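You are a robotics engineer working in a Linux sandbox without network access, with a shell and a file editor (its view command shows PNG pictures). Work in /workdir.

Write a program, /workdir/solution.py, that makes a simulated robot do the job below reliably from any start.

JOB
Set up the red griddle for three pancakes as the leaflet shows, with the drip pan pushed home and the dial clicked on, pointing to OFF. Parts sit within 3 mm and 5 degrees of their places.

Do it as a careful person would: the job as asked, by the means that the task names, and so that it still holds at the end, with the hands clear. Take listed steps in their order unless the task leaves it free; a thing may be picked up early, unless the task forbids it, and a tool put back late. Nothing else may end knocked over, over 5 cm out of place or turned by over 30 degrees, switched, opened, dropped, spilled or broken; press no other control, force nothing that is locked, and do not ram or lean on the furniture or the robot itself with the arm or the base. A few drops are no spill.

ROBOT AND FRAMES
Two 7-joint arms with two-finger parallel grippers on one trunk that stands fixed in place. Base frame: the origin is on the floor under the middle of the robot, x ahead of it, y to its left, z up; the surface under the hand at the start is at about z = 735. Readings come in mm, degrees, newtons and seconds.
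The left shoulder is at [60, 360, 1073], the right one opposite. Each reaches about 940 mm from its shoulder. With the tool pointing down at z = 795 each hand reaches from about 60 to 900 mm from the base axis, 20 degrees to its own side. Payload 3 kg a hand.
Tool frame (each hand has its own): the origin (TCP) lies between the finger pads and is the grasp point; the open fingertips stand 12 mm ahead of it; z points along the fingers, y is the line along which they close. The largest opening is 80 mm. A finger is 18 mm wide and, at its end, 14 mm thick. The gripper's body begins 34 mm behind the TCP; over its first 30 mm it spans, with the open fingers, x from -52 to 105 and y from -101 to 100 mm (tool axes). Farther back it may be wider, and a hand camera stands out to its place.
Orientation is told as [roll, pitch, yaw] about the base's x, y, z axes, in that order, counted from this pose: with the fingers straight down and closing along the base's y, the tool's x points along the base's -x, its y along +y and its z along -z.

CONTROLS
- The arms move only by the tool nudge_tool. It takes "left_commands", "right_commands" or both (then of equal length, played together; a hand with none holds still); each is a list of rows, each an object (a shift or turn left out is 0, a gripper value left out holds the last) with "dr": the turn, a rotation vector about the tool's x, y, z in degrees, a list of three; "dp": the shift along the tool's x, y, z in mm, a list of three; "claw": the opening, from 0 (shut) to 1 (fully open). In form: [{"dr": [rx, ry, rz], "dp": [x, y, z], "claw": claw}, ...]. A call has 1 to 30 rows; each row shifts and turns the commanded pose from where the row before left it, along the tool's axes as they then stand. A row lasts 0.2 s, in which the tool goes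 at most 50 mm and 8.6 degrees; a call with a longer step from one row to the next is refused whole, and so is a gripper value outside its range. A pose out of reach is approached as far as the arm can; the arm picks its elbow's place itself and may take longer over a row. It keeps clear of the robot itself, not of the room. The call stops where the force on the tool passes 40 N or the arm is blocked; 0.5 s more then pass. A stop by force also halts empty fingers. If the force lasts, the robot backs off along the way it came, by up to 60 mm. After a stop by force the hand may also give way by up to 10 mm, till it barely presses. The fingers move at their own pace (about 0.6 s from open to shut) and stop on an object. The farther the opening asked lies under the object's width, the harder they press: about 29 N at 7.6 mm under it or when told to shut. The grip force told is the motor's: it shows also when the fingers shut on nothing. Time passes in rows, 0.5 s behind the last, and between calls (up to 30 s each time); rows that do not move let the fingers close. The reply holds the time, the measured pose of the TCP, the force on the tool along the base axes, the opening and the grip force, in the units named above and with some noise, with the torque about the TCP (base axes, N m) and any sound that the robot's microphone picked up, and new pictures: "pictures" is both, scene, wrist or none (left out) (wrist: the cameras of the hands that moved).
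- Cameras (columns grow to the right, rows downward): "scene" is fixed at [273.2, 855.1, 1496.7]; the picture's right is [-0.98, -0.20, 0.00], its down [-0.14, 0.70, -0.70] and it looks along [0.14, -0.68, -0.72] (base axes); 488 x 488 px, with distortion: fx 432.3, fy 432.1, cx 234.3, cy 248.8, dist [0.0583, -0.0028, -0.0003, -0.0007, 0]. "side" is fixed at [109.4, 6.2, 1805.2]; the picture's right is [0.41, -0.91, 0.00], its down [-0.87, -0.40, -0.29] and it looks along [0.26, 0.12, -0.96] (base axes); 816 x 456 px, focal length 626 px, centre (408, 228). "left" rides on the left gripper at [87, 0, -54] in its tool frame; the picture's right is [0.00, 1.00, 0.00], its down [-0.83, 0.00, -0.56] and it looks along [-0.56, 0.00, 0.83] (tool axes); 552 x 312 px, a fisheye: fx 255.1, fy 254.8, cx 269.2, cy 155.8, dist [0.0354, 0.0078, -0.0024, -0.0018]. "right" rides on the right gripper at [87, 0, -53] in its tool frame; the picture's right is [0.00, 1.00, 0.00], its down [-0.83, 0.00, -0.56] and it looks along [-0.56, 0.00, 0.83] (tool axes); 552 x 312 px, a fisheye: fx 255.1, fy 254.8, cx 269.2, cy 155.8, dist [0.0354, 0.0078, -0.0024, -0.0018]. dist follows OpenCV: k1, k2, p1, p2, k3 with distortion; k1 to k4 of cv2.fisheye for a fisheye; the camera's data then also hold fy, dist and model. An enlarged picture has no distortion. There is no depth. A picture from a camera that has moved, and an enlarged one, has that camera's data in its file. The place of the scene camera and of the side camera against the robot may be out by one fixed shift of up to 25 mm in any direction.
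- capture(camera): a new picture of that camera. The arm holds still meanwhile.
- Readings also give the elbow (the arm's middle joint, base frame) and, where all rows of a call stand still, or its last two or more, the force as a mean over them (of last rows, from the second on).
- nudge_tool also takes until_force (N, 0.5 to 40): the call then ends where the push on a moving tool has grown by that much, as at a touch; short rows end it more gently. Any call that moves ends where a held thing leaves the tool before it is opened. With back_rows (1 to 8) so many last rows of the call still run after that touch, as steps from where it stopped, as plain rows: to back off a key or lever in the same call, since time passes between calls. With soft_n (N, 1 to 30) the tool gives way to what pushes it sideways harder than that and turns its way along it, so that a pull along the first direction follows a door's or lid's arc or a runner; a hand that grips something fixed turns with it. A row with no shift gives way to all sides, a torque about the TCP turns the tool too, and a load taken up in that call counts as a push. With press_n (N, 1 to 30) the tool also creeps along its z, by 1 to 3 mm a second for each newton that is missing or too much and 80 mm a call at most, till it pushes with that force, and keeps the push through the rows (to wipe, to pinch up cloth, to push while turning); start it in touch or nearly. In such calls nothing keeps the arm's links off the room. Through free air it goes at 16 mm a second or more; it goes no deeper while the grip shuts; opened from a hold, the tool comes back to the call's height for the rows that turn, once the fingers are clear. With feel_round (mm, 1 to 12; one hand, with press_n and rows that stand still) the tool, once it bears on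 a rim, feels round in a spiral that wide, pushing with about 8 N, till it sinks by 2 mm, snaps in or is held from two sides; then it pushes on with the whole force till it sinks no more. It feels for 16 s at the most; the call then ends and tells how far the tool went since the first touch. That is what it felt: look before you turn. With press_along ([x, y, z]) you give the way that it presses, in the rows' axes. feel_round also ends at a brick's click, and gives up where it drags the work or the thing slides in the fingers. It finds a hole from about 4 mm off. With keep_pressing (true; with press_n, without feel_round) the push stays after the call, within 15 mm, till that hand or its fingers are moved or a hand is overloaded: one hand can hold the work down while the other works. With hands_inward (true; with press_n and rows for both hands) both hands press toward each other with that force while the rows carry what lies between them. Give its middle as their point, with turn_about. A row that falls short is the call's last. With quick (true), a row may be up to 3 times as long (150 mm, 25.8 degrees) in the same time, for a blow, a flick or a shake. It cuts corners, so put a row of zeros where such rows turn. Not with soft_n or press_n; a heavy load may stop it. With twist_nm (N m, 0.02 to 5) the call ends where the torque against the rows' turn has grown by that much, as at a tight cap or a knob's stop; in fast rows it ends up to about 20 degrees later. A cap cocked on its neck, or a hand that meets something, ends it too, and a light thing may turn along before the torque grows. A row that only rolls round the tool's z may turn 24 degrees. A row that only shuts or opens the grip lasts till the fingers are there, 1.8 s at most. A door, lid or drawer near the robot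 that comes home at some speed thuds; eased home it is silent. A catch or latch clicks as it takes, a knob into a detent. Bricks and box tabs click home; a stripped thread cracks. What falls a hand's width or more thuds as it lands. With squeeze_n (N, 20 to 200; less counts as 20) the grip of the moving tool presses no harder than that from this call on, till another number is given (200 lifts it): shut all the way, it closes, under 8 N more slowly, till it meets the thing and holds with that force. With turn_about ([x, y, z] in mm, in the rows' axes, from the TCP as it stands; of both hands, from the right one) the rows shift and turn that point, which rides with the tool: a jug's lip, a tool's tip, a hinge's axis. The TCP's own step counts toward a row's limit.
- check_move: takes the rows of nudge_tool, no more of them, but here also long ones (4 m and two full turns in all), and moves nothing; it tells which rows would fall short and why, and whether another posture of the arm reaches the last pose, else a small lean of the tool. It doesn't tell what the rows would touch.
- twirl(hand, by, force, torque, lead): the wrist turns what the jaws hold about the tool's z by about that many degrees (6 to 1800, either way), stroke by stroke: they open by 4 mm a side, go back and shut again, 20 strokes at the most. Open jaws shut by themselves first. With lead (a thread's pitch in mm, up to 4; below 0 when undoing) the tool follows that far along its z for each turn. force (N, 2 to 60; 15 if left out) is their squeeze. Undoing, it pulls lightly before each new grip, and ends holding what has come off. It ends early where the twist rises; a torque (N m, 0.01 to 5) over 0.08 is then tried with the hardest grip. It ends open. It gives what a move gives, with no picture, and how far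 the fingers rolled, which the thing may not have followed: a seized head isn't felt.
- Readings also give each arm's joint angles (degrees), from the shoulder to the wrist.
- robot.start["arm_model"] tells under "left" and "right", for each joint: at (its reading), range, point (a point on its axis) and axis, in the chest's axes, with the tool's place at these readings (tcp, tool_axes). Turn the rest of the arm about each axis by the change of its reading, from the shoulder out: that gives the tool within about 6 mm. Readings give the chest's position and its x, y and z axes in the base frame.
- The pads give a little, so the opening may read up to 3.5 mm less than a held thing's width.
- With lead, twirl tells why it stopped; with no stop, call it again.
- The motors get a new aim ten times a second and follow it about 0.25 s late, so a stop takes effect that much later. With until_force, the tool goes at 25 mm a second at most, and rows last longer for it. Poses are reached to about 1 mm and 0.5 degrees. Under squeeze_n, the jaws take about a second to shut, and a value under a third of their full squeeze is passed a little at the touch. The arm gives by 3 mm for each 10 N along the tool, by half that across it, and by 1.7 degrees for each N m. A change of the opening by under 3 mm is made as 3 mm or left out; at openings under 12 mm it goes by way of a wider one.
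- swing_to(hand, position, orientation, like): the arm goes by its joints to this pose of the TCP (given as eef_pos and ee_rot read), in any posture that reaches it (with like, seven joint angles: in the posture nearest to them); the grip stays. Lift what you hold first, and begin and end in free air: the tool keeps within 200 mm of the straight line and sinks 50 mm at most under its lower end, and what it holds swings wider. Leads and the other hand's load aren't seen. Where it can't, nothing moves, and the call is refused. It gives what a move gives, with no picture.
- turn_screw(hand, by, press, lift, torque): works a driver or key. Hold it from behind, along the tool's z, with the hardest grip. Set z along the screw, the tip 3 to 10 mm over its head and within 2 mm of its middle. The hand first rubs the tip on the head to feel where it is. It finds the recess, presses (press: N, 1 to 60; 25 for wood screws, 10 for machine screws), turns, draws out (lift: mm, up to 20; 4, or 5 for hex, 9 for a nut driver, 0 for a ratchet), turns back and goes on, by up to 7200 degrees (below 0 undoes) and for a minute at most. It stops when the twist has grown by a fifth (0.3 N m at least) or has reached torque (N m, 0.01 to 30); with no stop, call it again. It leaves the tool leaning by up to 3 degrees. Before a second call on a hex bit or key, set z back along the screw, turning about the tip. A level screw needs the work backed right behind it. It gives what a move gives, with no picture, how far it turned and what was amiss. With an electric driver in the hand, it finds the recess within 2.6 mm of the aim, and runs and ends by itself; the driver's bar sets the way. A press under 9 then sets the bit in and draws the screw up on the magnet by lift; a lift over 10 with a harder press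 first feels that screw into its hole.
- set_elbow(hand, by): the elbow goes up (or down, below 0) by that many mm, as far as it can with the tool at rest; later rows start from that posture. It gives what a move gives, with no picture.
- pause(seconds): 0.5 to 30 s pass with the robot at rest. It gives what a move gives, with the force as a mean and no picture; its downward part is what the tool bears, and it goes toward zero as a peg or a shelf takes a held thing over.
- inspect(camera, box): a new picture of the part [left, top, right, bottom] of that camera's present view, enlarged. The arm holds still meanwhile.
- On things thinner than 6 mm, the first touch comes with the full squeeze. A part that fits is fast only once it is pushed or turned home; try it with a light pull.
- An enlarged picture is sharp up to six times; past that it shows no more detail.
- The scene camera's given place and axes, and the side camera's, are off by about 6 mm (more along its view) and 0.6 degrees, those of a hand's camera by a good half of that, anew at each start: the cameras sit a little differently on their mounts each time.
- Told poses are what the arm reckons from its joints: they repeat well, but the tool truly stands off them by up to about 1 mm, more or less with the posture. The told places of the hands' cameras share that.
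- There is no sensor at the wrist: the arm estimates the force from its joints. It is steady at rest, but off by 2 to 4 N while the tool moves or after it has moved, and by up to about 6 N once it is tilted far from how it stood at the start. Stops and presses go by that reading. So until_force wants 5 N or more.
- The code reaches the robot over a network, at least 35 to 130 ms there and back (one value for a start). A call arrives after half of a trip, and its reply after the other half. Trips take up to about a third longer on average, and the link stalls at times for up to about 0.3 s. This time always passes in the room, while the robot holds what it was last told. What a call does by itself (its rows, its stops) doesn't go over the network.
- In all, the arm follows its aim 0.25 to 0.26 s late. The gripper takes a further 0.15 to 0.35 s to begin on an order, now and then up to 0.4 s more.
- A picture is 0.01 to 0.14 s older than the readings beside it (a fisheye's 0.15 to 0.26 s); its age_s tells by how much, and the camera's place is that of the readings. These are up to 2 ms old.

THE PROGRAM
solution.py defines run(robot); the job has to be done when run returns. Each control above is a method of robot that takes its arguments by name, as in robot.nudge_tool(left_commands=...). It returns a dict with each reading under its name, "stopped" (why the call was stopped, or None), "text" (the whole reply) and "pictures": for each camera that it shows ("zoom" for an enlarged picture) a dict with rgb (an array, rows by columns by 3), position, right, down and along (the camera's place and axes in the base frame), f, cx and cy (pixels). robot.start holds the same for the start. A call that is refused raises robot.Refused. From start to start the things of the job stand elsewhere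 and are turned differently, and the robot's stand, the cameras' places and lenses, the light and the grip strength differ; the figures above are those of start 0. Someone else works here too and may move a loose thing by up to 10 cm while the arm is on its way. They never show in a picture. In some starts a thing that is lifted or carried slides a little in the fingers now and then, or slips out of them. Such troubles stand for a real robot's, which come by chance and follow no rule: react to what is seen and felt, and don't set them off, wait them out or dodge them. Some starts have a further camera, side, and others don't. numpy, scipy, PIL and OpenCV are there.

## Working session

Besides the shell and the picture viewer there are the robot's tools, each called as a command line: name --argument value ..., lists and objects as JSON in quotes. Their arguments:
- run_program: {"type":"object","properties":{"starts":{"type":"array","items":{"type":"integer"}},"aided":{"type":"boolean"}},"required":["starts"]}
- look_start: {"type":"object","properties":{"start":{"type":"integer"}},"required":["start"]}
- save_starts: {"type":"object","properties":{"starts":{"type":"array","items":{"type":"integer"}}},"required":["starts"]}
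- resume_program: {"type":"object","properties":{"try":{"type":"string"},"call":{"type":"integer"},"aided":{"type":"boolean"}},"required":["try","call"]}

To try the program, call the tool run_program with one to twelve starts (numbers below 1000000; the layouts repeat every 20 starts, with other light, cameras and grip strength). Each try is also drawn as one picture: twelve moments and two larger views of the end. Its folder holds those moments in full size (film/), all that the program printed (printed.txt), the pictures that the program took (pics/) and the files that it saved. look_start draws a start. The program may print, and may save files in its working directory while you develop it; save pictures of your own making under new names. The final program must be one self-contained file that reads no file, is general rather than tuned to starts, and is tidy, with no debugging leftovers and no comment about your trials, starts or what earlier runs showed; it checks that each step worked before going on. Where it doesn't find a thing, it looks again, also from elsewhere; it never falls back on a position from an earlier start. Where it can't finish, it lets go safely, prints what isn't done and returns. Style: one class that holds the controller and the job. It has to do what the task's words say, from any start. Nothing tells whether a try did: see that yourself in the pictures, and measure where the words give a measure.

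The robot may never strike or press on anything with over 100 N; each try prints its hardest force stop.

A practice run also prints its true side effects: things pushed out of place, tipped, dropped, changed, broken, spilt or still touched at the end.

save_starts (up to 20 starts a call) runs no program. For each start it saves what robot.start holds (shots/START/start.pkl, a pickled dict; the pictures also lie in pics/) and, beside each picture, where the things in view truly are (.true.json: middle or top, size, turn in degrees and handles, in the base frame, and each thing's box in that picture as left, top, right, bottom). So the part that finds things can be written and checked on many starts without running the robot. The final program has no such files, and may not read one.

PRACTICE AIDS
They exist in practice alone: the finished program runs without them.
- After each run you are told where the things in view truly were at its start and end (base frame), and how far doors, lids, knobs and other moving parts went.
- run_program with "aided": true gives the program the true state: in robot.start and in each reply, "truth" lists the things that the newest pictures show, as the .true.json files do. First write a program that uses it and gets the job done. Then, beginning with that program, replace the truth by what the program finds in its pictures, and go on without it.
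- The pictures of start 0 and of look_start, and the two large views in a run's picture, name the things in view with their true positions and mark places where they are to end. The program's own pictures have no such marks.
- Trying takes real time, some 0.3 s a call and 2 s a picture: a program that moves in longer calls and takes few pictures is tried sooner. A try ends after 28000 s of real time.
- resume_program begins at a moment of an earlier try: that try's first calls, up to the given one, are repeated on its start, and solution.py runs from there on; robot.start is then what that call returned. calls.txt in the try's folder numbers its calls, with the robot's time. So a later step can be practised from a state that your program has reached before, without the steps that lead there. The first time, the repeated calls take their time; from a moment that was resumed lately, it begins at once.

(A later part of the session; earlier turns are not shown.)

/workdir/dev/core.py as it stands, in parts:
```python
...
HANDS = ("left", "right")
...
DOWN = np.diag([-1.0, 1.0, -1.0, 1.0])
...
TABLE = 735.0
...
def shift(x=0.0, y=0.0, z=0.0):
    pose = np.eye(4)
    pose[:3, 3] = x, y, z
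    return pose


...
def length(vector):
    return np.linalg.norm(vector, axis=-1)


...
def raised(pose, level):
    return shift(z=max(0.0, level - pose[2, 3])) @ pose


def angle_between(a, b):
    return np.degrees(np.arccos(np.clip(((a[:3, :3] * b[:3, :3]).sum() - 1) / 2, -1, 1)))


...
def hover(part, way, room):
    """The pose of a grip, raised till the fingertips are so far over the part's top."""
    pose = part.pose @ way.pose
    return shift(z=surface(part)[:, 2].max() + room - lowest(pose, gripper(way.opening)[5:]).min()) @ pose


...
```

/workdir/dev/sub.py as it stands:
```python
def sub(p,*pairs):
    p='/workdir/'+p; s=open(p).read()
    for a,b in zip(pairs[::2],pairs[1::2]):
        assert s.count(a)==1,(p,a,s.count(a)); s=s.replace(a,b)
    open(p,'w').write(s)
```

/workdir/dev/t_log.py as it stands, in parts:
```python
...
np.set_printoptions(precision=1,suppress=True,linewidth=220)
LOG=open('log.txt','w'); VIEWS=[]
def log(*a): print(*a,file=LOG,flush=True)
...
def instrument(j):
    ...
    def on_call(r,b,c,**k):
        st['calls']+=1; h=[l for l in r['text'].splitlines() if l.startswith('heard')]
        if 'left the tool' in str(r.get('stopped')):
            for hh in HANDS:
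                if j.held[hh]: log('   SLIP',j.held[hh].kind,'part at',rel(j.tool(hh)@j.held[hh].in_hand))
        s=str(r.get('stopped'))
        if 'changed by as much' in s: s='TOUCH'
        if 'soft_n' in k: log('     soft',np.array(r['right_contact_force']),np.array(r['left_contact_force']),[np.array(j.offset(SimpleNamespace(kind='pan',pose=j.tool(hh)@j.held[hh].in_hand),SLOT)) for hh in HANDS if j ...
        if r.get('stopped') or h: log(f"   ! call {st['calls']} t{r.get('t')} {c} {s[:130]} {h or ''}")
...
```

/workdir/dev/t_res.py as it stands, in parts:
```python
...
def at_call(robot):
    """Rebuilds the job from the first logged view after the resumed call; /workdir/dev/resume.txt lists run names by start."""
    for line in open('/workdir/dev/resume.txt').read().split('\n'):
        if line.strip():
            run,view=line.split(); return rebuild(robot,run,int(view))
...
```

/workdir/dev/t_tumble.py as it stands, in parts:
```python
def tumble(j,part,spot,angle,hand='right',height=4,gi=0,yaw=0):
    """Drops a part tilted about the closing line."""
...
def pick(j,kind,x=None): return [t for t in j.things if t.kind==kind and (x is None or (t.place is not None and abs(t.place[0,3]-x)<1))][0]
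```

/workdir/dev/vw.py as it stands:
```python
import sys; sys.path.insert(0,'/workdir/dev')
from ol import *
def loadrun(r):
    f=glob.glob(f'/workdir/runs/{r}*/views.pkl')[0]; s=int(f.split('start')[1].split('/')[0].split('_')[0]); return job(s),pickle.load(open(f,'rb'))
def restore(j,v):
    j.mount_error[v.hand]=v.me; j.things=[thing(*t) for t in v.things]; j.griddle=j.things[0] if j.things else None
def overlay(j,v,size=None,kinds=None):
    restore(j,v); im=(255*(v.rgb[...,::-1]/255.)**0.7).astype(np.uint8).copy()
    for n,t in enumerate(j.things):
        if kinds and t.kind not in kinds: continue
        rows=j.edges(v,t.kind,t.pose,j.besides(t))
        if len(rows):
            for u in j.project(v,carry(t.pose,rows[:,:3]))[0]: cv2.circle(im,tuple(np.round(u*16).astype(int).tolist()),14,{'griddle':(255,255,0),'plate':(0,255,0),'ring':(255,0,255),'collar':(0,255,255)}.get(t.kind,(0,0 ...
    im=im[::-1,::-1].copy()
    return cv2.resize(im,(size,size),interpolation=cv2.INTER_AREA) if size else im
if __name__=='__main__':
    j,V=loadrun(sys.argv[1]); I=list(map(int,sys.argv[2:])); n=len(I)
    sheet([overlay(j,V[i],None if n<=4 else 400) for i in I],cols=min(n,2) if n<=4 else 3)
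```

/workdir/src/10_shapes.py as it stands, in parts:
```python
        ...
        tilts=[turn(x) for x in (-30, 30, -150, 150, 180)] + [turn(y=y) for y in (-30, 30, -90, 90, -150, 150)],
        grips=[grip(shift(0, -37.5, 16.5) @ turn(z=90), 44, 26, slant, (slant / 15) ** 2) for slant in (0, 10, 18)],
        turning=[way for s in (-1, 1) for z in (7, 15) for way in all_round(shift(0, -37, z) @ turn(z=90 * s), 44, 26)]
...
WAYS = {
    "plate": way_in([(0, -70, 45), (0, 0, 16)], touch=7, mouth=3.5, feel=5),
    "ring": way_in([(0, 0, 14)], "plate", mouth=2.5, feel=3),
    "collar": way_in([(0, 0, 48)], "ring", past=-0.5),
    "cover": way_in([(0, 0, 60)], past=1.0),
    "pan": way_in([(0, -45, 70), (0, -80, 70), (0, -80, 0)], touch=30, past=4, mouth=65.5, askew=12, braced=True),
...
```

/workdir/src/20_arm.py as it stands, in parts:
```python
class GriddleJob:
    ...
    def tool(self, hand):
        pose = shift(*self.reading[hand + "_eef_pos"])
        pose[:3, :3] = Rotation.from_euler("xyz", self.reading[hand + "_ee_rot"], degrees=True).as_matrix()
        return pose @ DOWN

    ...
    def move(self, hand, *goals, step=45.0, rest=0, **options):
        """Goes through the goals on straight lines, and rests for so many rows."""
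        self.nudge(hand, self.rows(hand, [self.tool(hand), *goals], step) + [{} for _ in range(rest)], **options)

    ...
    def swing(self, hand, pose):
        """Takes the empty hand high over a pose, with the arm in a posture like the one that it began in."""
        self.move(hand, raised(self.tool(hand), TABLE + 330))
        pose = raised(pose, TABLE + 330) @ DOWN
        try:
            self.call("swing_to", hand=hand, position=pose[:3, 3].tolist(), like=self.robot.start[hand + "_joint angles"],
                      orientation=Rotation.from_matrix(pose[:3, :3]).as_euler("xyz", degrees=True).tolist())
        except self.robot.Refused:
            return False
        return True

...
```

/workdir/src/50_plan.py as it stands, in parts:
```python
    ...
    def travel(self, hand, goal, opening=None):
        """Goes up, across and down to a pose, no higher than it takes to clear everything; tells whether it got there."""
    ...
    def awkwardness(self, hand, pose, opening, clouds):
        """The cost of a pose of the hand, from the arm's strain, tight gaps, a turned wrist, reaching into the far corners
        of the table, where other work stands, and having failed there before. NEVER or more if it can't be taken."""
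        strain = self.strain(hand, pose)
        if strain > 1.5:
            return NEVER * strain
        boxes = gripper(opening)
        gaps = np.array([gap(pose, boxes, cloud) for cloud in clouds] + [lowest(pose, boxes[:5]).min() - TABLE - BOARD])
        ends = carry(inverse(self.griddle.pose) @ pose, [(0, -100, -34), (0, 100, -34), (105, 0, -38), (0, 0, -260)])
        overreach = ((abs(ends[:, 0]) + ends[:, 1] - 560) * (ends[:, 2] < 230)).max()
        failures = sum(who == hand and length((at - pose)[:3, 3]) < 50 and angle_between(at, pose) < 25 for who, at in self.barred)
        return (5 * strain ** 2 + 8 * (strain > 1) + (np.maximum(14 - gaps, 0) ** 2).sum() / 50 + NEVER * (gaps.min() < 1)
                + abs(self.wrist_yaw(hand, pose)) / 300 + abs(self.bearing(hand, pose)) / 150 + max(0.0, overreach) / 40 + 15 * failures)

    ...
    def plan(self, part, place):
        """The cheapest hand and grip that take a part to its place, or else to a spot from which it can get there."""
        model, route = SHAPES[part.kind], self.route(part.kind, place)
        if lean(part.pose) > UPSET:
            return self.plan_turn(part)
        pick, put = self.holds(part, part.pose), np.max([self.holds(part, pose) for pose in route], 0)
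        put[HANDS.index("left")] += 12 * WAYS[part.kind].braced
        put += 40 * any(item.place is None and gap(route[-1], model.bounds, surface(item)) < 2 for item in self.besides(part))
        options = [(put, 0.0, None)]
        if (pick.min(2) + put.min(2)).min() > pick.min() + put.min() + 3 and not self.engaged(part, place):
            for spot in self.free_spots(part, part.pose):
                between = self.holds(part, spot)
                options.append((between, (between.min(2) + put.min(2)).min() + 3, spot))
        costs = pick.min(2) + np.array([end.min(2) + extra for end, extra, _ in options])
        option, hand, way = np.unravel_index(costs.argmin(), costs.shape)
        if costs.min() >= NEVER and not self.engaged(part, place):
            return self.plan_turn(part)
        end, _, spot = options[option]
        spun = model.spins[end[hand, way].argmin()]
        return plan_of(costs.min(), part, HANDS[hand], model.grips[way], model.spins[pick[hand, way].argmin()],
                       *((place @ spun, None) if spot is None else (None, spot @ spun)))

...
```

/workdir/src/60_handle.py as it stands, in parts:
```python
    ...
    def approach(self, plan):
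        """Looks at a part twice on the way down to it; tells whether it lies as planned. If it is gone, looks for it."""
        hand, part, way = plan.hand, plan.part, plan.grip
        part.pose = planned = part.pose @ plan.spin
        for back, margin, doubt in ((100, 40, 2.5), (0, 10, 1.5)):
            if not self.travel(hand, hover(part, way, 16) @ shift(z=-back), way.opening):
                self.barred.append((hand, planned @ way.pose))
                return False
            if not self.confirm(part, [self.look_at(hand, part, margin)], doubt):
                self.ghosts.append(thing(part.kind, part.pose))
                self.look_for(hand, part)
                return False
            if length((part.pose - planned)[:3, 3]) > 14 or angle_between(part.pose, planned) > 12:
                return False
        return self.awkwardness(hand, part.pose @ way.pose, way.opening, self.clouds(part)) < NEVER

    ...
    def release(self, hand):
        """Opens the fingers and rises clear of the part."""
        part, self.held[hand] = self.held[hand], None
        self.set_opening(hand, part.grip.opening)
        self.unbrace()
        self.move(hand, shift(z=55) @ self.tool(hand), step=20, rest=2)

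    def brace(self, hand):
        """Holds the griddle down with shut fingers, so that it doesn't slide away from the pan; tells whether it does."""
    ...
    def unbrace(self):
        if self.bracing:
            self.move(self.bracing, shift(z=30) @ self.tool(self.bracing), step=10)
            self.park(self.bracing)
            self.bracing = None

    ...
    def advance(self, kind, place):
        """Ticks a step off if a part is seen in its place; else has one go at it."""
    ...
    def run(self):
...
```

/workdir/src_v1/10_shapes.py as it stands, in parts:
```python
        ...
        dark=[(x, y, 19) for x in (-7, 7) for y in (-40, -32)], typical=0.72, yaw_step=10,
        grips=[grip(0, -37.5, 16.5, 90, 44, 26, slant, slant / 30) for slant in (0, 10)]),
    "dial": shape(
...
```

View /tmp/a.png

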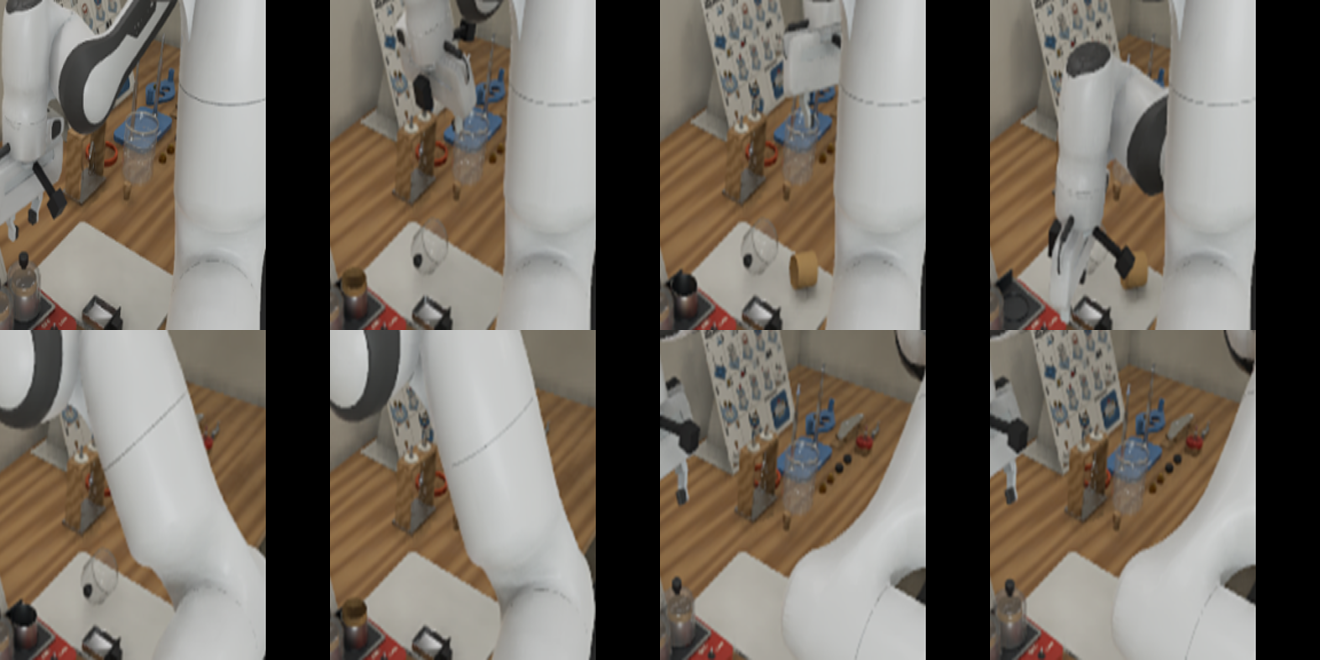

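```bash
cd /workdir/dev; python3 - <<'E'
from sub import sub
sub('src/10_shapes.py',"44, 26, slant, (slant / 15) ** 2) for slant in (0, 10, 18)]","44, 26, slant, slant / 30) for slant in (0, 10)]")
sub('src/50_plan.py','''        failures = sum(who == hand and length((at - pose)[:3, 3]) < 50 and angle_between(at, pose) < 25 for who, at in self.barred)
''','''        failures = sum(max(0.0, 1 - angle_between(at, pose) / 35) for who, at in self.barred
                       if who == hand and length((at - pose)[:3, 3]) < 50)
''','''put[HANDS.index("left")] += 12 * WAYS''','''put[HANDS.index("left")] += 25 * WAYS''')
sub('src/20_arm.py','''        pose = raised(pose, TABLE + 330) @ DOWN
''','''        if self.tool(hand)[2, 3] < TABLE + 260:
            return False
        pose = raised(pose, TABLE + 330) @ DOWN
''','''"""Takes the empty hand high over a pose, with the arm in a posture like the one that it began in."""''',
'''"""Takes the empty hand high over a pose, with the arm in a posture like the one that it began in.
        It sweeps wide, so it is done only from high up."""''')
sub('src/60_handle.py','''            if not self.travel(hand, hover(part, way, 16) @ shift(z=-back), way.opening):
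''','''            if not self.travel(hand, hover(part, way, 16) @ shift(z=-back), way.opening):
                if back and not self.stopped:
                    continue
''','''        self.unbrace()
        self.move(hand, shift(z=55) @ self.tool(hand), step=20, rest=2)
''','''        self.move(hand, shift(z=55) @ self.tool(hand), step=20, rest=2)
        self.unbrace()
''')
sub('dev/t_log.py',"        st['calls']+=1; h=[","        st['calls']+=1\n        if st['calls']==CAP[0]: raise RuntimeError('call cap')\n        h=[","LOG=open(","CAP=[620]; LOG=open(")
E
cd ..; cat > dev/t_x.py <<'E'
def finish_step(j,kind,place,n=6):
    for _ in range(n):
        if any(t.place is place for t in j.things): return
        j.advance(kind,place)
    log('FAILED',kind)
def experiment(robot):
    j=at_call(robot); j.survey=lambda:None; CAP[0]=330
    tumble(j,pick(j,'dial'),(330,-130),-75,yaw=-90,gi=None,height=10)
    tumble(j,pick(j,'pan'),(300,-10),-75,yaw=-90,gi=0,height=25)
    log('TUMBLED')
    j.run()
E
python3 dev/build.py dev/t_log.py dev/t_res.py dev/t_tumble.py dev/t_x.py
```

```text
(no output)
```

resume_program --try "014_start7" --call 217 --aided true

```text
start 7: the program ran to its end; ended at 1068 s after 281 calls; force stops 0; side effects: none; picture: runs/019_start7/film.png
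truly, at the start (base frame, mm): red griddle middle [504.0, 282.0, 765.0], turned -95.0 degrees; griddle plate middle [489.0, 676.0, 758.0], turned 0.0 degrees; pancake ring middle [332.0, 475.0, 763.0], turned 113.0 degrees; paper collar middle [337.0, -29.0, 769.0], turned -90.0 degrees; steam cover middle [333.0, -129.0, 788.0], turned -90.0 degrees; pancake ring middle [448.0, 557.0, 763.0], turned -93.0 degrees; paper collar middle [445.0, -32.0, 769.0], turned -90.0 degrees; steam cover middle [445.0, -129.0, 788.0], turned -90.0 degrees; pancake ring middle [591.0, 550.0, 763.0], turned 5.0 degrees; paper collar middle [553.0, -29.0, 769.0], turned -90.0 degrees; steam cover middle [568.0, -189.0, 786.0], turned 26.0 degrees; drip pan middle [388.0, 53.0, 754.0], turned -90.0 degrees; heat dial middle [321.0, 151.0, 744.0], turned 70.0 degrees; beater whisk middle [685.0, -261.0, 819.0], turned -90.0 degrees; whisk rack middle [685.0, -295.0, 800.0], turned -90.0 degrees; beater whisk middle [685.0, -329.0, 819.0], turned -90.0 degrees
truly, at the end (base frame, mm): red griddle middle [504.0, 282.0, 765.0], turned -95.0 degrees; griddle plate middle [534.0, 279.0, 796.0], turned -95.0 degrees; pancake ring middle [536.0, 365.0, 806.0], turned 137.0 degrees; paper collar middle [521.0, 193.0, 812.0], turned -49.0 degrees; steam cover middle [528.0, 280.0, 831.0], turned -93.0 degrees; pancake ring middle [529.0, 279.0, 806.0], turned -72.0 degrees; paper collar middle [529.0, 279.0, 812.0], turned -50.0 degrees; steam cover middle [537.0, 365.0, 831.0], turned -95.0 degrees; pancake ring middle [521.0, 193.0, 806.0], turned -1.0 degrees; paper collar middle [536.0, 365.0, 812.0], turned -95.0 degrees; steam cover middle [522.0, 194.0, 831.0], turned 69.0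 degrees; drip pan middle [444.0, 358.0, 755.0], turned -95.0 degrees; heat dial middle [516.0, 560.0, 757.0], turned -111.0 degrees; thumb nut middle [553.0, -672.0, 743.0], turned -90.0 degrees; thumb nut middle [553.0, -734.0, 743.0], turned -90.0 degrees; red drive gear middle [537.0, -825.0, 767.0], turned -90.0 degrees
Stopped: the dial could not be put in its place. Not in place: dial.
```

```bash
cd /workdir; cat runs/019_start7/log.txt | cut -c1-200 | head -90
```

```text
   confirm v0 True [1.33 1.30 1.35] d (-0.2,-0.7,-0.5) y-0.2 t[0. 0.] z1.0 lean 0.0 
   confirm v1 True [1.36 1.36 1.36] d (0.2,0.0,-0.4) y0.3 t[-0.  0.] z0.5 lean 0.0 
  seize -> True w27.6 F[-0.5  2.3  1.4] J[43, 39, 18, 118, -26, 26, 86]
tumble dial at (345.3,-129.3,107.1) y74.4 t[ -0.1 -72.6] (np.float64(2.8187389412867465), np.float64(2.291015436899387))
  >> look_for call 12
  detect v2-4 5s: [('dial', '(325.5,-129.7,23.2) y-92.2 t[ -2.2 -95.5]')] missing {}
   truth [('heat dial', array([ 318., -129.,   22.]), 99)]
   confirm v5 True [0.38 1.17 1.17 0.36] d (-23.5,-0.9,0.6) y2.9 t[ 0.3 -0.1] z7.2 lean 0.3 
  approach -> False
   confirm v6 True [1.21 1.22 1.22] d (0.2,0.1,-0.5) y-0.0 t[-0.2  0.1] z6.7 lean 0.1 
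   confirm v7 True [1.09 1.09 1.09] d (-0.3,0.2,0.9) y-0.2 t[0. 0.] z7.5 lean 0.1 
  seize -> True w25.6 F[-0.8  2.2 -1.3] J[30, 34, 22, 129, -33, 22, 77]
tumble pan at (289.7,-21.0,243.3) y-57.1 t[-0.4 -6.8] (np.float64(141.10522606006003), np.float64(74.83495378824787))
   ! call 33 t461.2 nudge_tool None ['heard: thud']
  >> look_for call 35
   ! travel right miss [170.7  39.7] w79.6 F[1.6 2.8 1.6] J[-3, 99, 133, 103, -89, 140, -209] strain 0.00
  >> swing right True w79.6 F[1.6 2.8 1.6] J[-3, 99, 133, 103, -89, 140, -209] -> w79.6 F[-2.   0.7 -0.7] J[11, -17, 43, 134, 8, 57, 63]
  detect v8-10 2s: [('pan', '(293.7,-28.2,7.1) y-47.7 t[ 0. -0.]')] missing {}
   truth [('heat dial', array([ 318., -129.,   22.]), 99)]
TUMBLED
== pan -70 call 44 t482.5
  plan call 44 0s right cost 9.1 at (293.7,-28.2,7.1) y-47.7 t[ 0. -0.] grip 1 yaw -53 lean 10 spot False
   confirm v11 True [1.25 1.26 1.26] d (0.3,0.7,-0.2) y0.0 t[ 0. -0.] z6.8 lean 0.1 
   confirm v12 True [1.12 1.19 1.09] d (-0.0,-0.5,1.0) y0.0 t[0.1 0. ] z7.8 lean 0.1 
  seize -> True w25.6 F[-1.7  1.7  0. ] J[58, 32, -10, 128, -12, 23, 113]
   held v13 True [0.88] d (-0.1,-0.9,0.8) y0.7 t[-0.1 -0. ]
   base v14 True [1.09] d (-0.1,0.5,0.4) y0.1 t[0. 0.] z0.3
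   ! call 57 t509.6 nudge_tool TOUCH 
  brace True left (-153.9,41.1,47.0) y135.0 t[  0.1 -45.1] w0.0 F[-1.7  3.1 25.8] J[-16, 34, -5, 118, 49, 63, -18]
     soft [-1.6  1.4 -1.9] [-2.   3.4 27.9] [array([ 1.6, 67. ,  0.8])]
   ! call 60 t518.8 nudge_tool TOUCH 
  push -> False off [ 1.2 67.2  0.8] w25.2 F[-0.2  1.5 -2.2] J[62, 68, 16, 58, -29, 55, 89] yaw -5 strain 0.73
   held v15 True [0.74 1.00] d (-0.1,0.0,-10.1) y0.3 t[1.  0.6]
   base v16 True [1.05] d (-0.3,0.1,-0.4) y0.2 t[0. 0.] z-0.1
  brace True left (-153.8,41.7,47.1) y134.8 t[ -0.1 -45.2] w0.0 F[-1.9  3.3 28. ] J[-16, 34, -5, 118, 49, 63, -18]
     soft [-17.7  -3.4   2. ] [-0.7  3.8 27. ] [array([ 1.8, 15. ,  0.7])]
     soft [-18.7  -2.8   1.4] [-0.5  3.7 26.6] [array([1.5, 5.3, 0.6])]
     soft [-19.6   1.9   0.3] [ 1.1  4.5 26.7] [array([ 1.4, -0.5,  1. ])]
  push -> True off [ 0.6 -0.7  0.6] w25.2 F[-6.5  7.4 -3.4] J[58, 76, 19, 41, -30, 63, 81] yaw -5 strain 1.03
   base v17 True [1.09] d (0.3,-0.2,0.2) y-0.1 t[0. 0.] z0.1
   confirm v18 True [0.71] d (0.7,0.2,1.0) y-0.5 t[1.7 0.1] z9.3 lean 1.2 
  check -> True off [ 0.6 -1.   1.2]
== dial 100 call 76 t548.4
  plan call 76 5s right cost 7.6 at (325.2,-131.3,22.9) y-92.4 t[ -2.6 -95.5] grip T41 yaw 84 lean 46 spot (350.0,-24.1,7.2) y90.0 t[-26.9   0. ]
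   confirm v19 True [0.88] d (-3.2,0.3,0.1) y-0.0 t[-0.   0.3] z26.2 lean 95.8 
   confirm v20 True [0.96] d (0.3,-0.4,-1.5) y0.0 t[-0.1  2.2] z26.1 lean 98.0 
  seize -> True w28.8 F[2.6 0.9 2.1] J[32, 44, 28, 110, -37, 82, 0]
  >> put_aside call 83
   held v21 True [1.07] d (0.0,-0.5,-0.3) y-0.0 t[-0.3  0.4]
  >> look_for call 89
  detect v22-24 6s: [('dial', '(351.1,-21.9,20.0) y-132.7 t[-115.9 -102.5]')] missing {}
  plan call 95 6s right cost 19.7 at (351.1,-21.9,20.0) y-132.7 t[-115.9 -102.5] grip T11 yaw 33 lean 45 spot (350.0,-29.0,15.8) y90.0 t[-86.4   0. ]
   confirm v25 True [0.90] d (-0.3,1.8,-0.2) y-0.0 t[2.9 0. ] z20.5 lean 154.9 
   confirm v26 True [1.09] d (0.8,0.1,1.4) y-0.0 t[-0. -0.] z19.0 lean 154.8 
   ! call 101 t611.6 nudge_tool TOUCH 
  seize -> True w29.6 F[0.7 1.6 0.5] J[66, 55, -36, 96, 29, 87, -14]
  >> put_aside call 102
   held v27 True [1.44] d (-0.3,-0.6,0.4) y-0.0 t[-0.2  1. ]
   ! call 106 t620.3 nudge_tool TOUCH 
  >> look_for call 108
  detect v28-30 5s: [('dial', '(338.1,-31.9,17.2) y148.0 t[  83.8 -137.6]')] missing {}
  plan call 114 5s left cost 21.0 at (338.1,-31.9,17.2) y148.0 t[  83.8 -137.6] grip T22 yaw -60 lean 21 spot (-270.0,-11.0,15.8) y90.0 t[93.3 -0. ]
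  >> swing right True w79.6 F[-0.3  1.4 -1.6] J[76, -25, -103, 109, -26, 68, -18] -> w79.6 F[-1.   1.2 -0.5] J[-35, 7, 0, 110, 0, 63, -35]
   confirm v31 True [0.66 0.75] d (0.4,6.0,-4.9) y-0.0 t[ -4.1 -33.5] z22.3 lean 164.5 
  approach -> False
  plan call 120 4s right cost 21.9 at (335.8,-26.3,22.1) y72.3 t[-131.4   99.1] grip T22 yaw 134 lean 25 spot (350.0,-11.0,15.8) y90.0 t[93.3 -0. ]
   confirm v32 True [0.63 0.65] d (-4.3,2.4,-4.8) y0.0 t[12.1 -9.3] z25.7 lean 165.5 
  approach -> False
  plan call 124 4s left cost 21.5 at (334.0,-32.1,25.6) y-0.8 t[-150.2  -69.4] grip T22 yaw -164 lean 26 spot (-270.0,-11.0,15.8) y90.0 t[93.3 -0. ]
   confirm v33 True [0.81] d (0.5,4.2,-1.9) y0.0 t[ 3.3 -5.9] z27.6 lean 170.4 
   confirm v34 True [0.44 0.64] d (0.5,1.0,0.5) y0.0 t[-2.5 -9.5] z27.1 lean 177.9 
  approach -> False
  plan call 130 5s left cost 25.4 at (338.7,-29.7,26.9) y165.7 t[ 133.  -118.2] grip T21 yaw -44 lean 28 spot (-270.0,-101.2,16.4) y90.0 t[102.6  -0. ]
   confirm v35 False [0.66 0.60] d (0.0,0.0,0.0) y0.0 t[0. 0.] z27.1 lean 177.9 
  >> look_for call 133
  detect v36-38 6s: [('dial', '(335.8,-23.3,22.3) y1.7 t[94.4  3.4]')] missing {}
  approach -> False
  plan call 139 12s left cost 6.9 at (335.8,-23.3,22.3) y1.7 t[94.4  3.4] grip T65 yaw -3 lean 24 spot (-270.0,-16.4,6.3) y90.0 t[23.3 -0. ]
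   confirm v39 True [1.08] d (0.6,1.0,-0.9) y-0.0 t[ 0.2 -4.5] z23.2 lean 99.0 
   confirm v40 True [1.21] d (0.5,-0.1,-0.4) y0.0 t[-0.2 -0.1] z23.7 lean 99.1 
  approach -> False
  plan call 144 11s left cost 7.5 at (335.0,-22.2,23.6) y91.6 t[99.   3.4] grip T28 yaw -3 lean 19 spot (-270.0,-14.0,10.6) y90.0 t[41.9 -0. ]
   confirm v41 True [1.05] d (-0.1,0.3,0.8) y0.0 t[0.9 0.7] z23.5 lean 98.4 
   confirm v42 True [1.15] d (0.2,-0.3,-0.3) y0.0 t[-0.4 -0.6] z23.7 lean 99.0 
  seize -> True w30.4 F[-2.8 -1.2  0.8] J[50, 34, -6, 125, -53, 12, 94]
  >> put_aside call 151
   held v43 True [1.26] d (-0.1,0.4,-0.4) y-0.0 t[-0.3 -0.2]
   ! call 156 t775.6 nudge_tool TOUCH 
  >> look_for call 158
  detect v44-46 6s: [('dial', '(-255.9,-8.3,23.4) y-86.8 t[  30.  -156.5]')] missing {}
```

```bash
cd /workdir; tail -n +91 runs/019_start7/log.txt | grep -v "confirm" | cut -c1-170 | head -50; python3 dev/vw.py 019_start7 20 21 25 26 27 32 34 40 43
```

```text
  plan call 164 4s left cost 20.1 at (-255.9,-8.3,23.4) y-86.8 t[  30.  -156.5] grip T22 yaw -77 lean 20 spot (-270.0,-11.0,15.8) y90.0 t[93.3 -0. ]
  approach -> False
  plan call 167 3s left cost 22.1 at (-265.0,-9.1,23.5) y-28.3 t[ 12.  158.4] grip T12 yaw -116 lean 41 spot (-270.0,-28.9,15.7) y90.0 t[-100.    0.]
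   ! call 173 t822.6 nudge_tool TOUCH 
  >> look_for call 175
  detect v50-52 5s: [('dial', '(-256.4,-10.3,24.5) y-126.4 t[ -27.9 -161.1]')] missing {}
  seize -> False w79.6 F[-0.2 -1.9 -0.3] J[-28, 3, 0, 122, 18, 73, 39]
  plan call 181 3s left cost 20.5 at (-256.4,-10.3,24.5) y-126.4 t[ -27.9 -161.1] grip T22 yaw -107 lean 24 spot (-270.0,-11.0,15.8) y90.0 t[93.3 -0. ]
  seize -> True w28.0 F[-1.4 -0.2  2.8] J[-40, 33, 13, 123, 15, 44, -148]
  >> put_aside call 188
   held v55 True [0.73 0.71] d (-4.5,-0.4,-1.1) y-0.0 t[-1.5 -1.8]
   ! call 192 t868.3 nudge_tool TOUCH 
  >> look_for call 194
  detect v56-58 4s: [('dial', '(-135.2,-10.9,75.0) y27.3 t[158.7  26.8]')] missing {}
  plan call 200 2s left cost 22.7 at (-135.2,-10.9,75.0) y27.3 t[158.7  26.8] grip T22 yaw -24 lean 26 spot (-270.0,-11.0,15.8) y90.0 t[93.3 -0. ]
  approach -> False
  plan call 203 2s left cost 26.3 at (-135.5,-17.2,73.4) y0.6 t[-96.5 140.7] grip T20 yaw -56 lean 29 spot (-270.0,-11.7,18.8) y90.0 t[113.2  -0. ]
  >> look_for call 212
  detect v62-64 6s: [] missing {'dial': 1}
  >> search_table call 218
  detect v65-76 15s: [('dial', '(-584.5,10.1,19.9) y-123.9 t[ -89.6 -119.7]')] missing {}
  seize -> False w80.0 F[-0.8 -0.2 -0.3] J[-28, 53, -19, 41, 8, 106, -23]
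  plan call 242 2s left cost 24.7 at (-584.5,10.1,19.9) y-123.9 t[ -89.6 -119.7] grip T22 yaw -109 lean 18 spot (-270.0,-11.0,15.8) y90.0 t[93.3 -0. ]
  approach -> False
  plan call 247 3s left cost 27.6 at (-592.3,12.4,19.3) y-35.1 t[ -59.9 -149.8] grip T21 yaw -90 lean 16 spot (-270.0,-101.2,16.4) y90.0 t[102.6  -0. ]
  >> look_for call 256
  detect v81-83 6s: [('dial', '(-585.4,11.8,15.4) y-48.3 t[-160.5  -68.7]')] missing {}
  seize -> False w80.0 F[-1.8 -0.7  0.5] J[-20, 32, -31, 86, 21, 75, 20]
  plan call 262 2s left cost 30.4 at (-585.4,11.8,15.4) y-48.3 t[-160.5  -68.7] grip T19 yaw 45 lean 15 spot (-270.0,-12.4,20.4) y90.0 t[122.6  -0. ]
  approach -> False
  plan call 265 2s left cost 27.6 at (-575.3,3.0,22.4) y125.4 t[-117.7 -108.4] grip T22 yaw -149 lean 20 spot (-270.0,-11.0,15.8) y90.0 t[93.3 -0. ]
   ! travel left miss [48.1  2.8] w50.0 F[-1.8 -1.4  0.1] J[-43, 68, 2, 28, -8, 103, -188] strain 1.13
  >> look_for call 270
  detect v86-88 3s: [('dial', '(-662.6,115.6,18.4) y-146.2 t[-122.9  -83.4]')] missing {}
  approach -> False
  plan call 276 1s left cost 49.3 at (-662.6,115.6,18.4) y-146.2 t[-122.9  -83.4] grip T20 yaw -164 lean 13 spot (-270.0,-11.7,18.8) y90.0 t[113.2  -0. ]
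  approach -> False
Traceback (most recent call last):
  File "solution.py", line 1539, in work
    try: w()
         ~^^
  File "solution.py", line 1446, in work
    raise RuntimeError(f"the {steps[0][0]} could not be put in its place")
RuntimeError: the dial could not be put in its place
```

View /tmp/a.png

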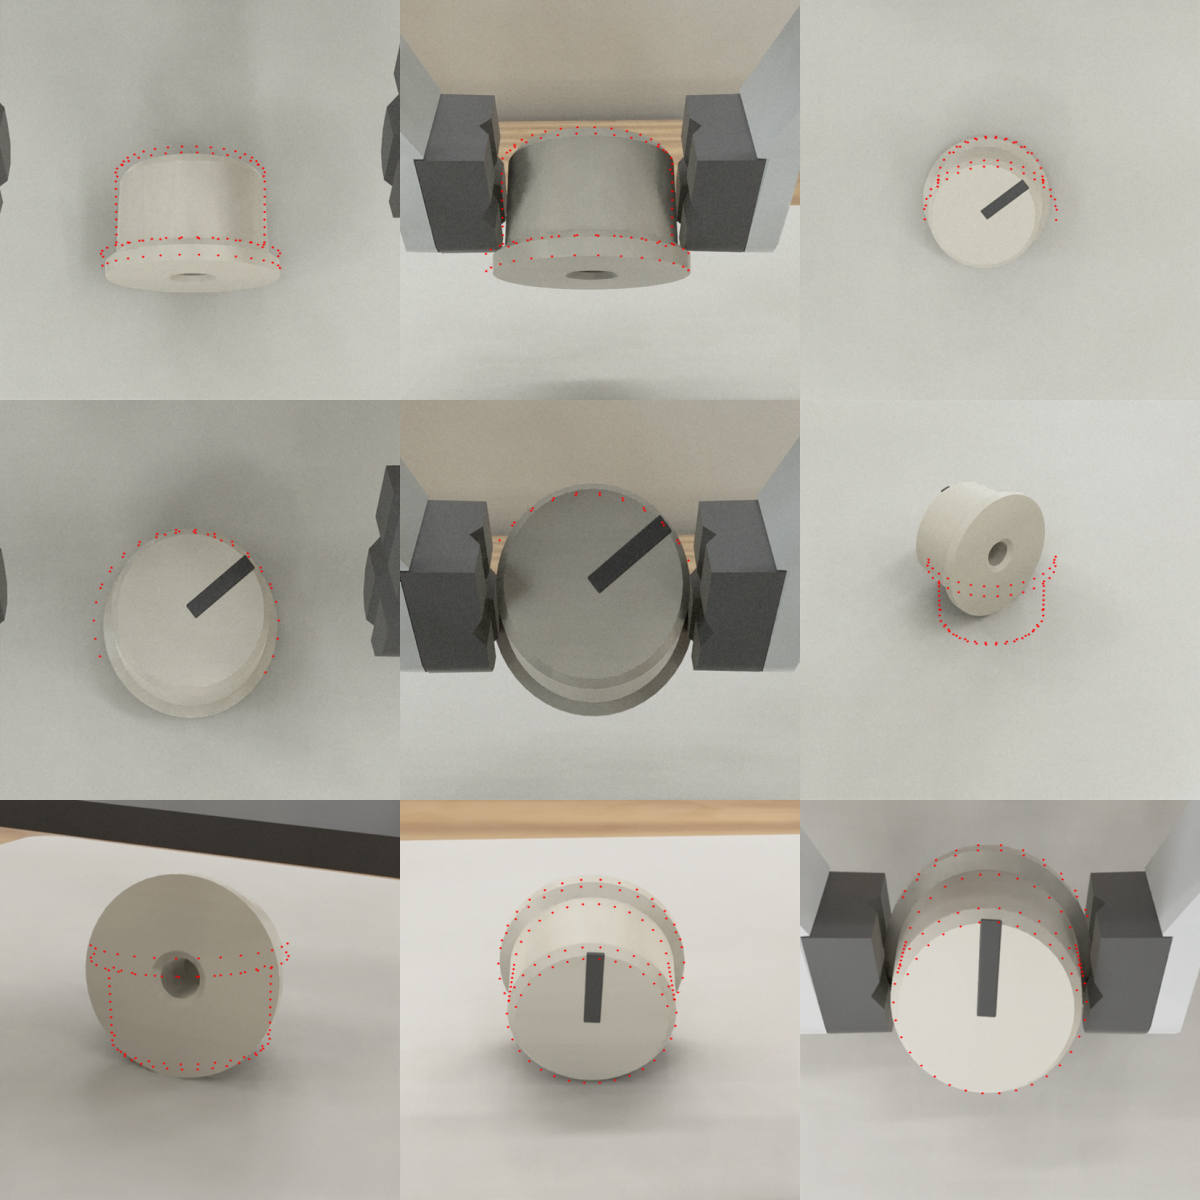

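```bash
cd /workdir && wc -l src/*.py && ls dev
```

```text
  271 src/00_head.py
  103 src/10_shapes.py
  143 src/20_arm.py
  243 src/30_camera.py
  167 src/40_find.py
  154 src/45_survey.py
  126 src/50_plan.py
  255 src/60_handle.py
 1462 total
ba.py
base.py
bias.py
build.py
core.py
det.py
err.py
lay.py
meas.py
mont.py
ol.py
resume.txt
sub.py
t_exp.py
t_exp2.py
t_log.py
t_res.py
t_survey.py
t_tumble.py
t_x.py
vw.py
```

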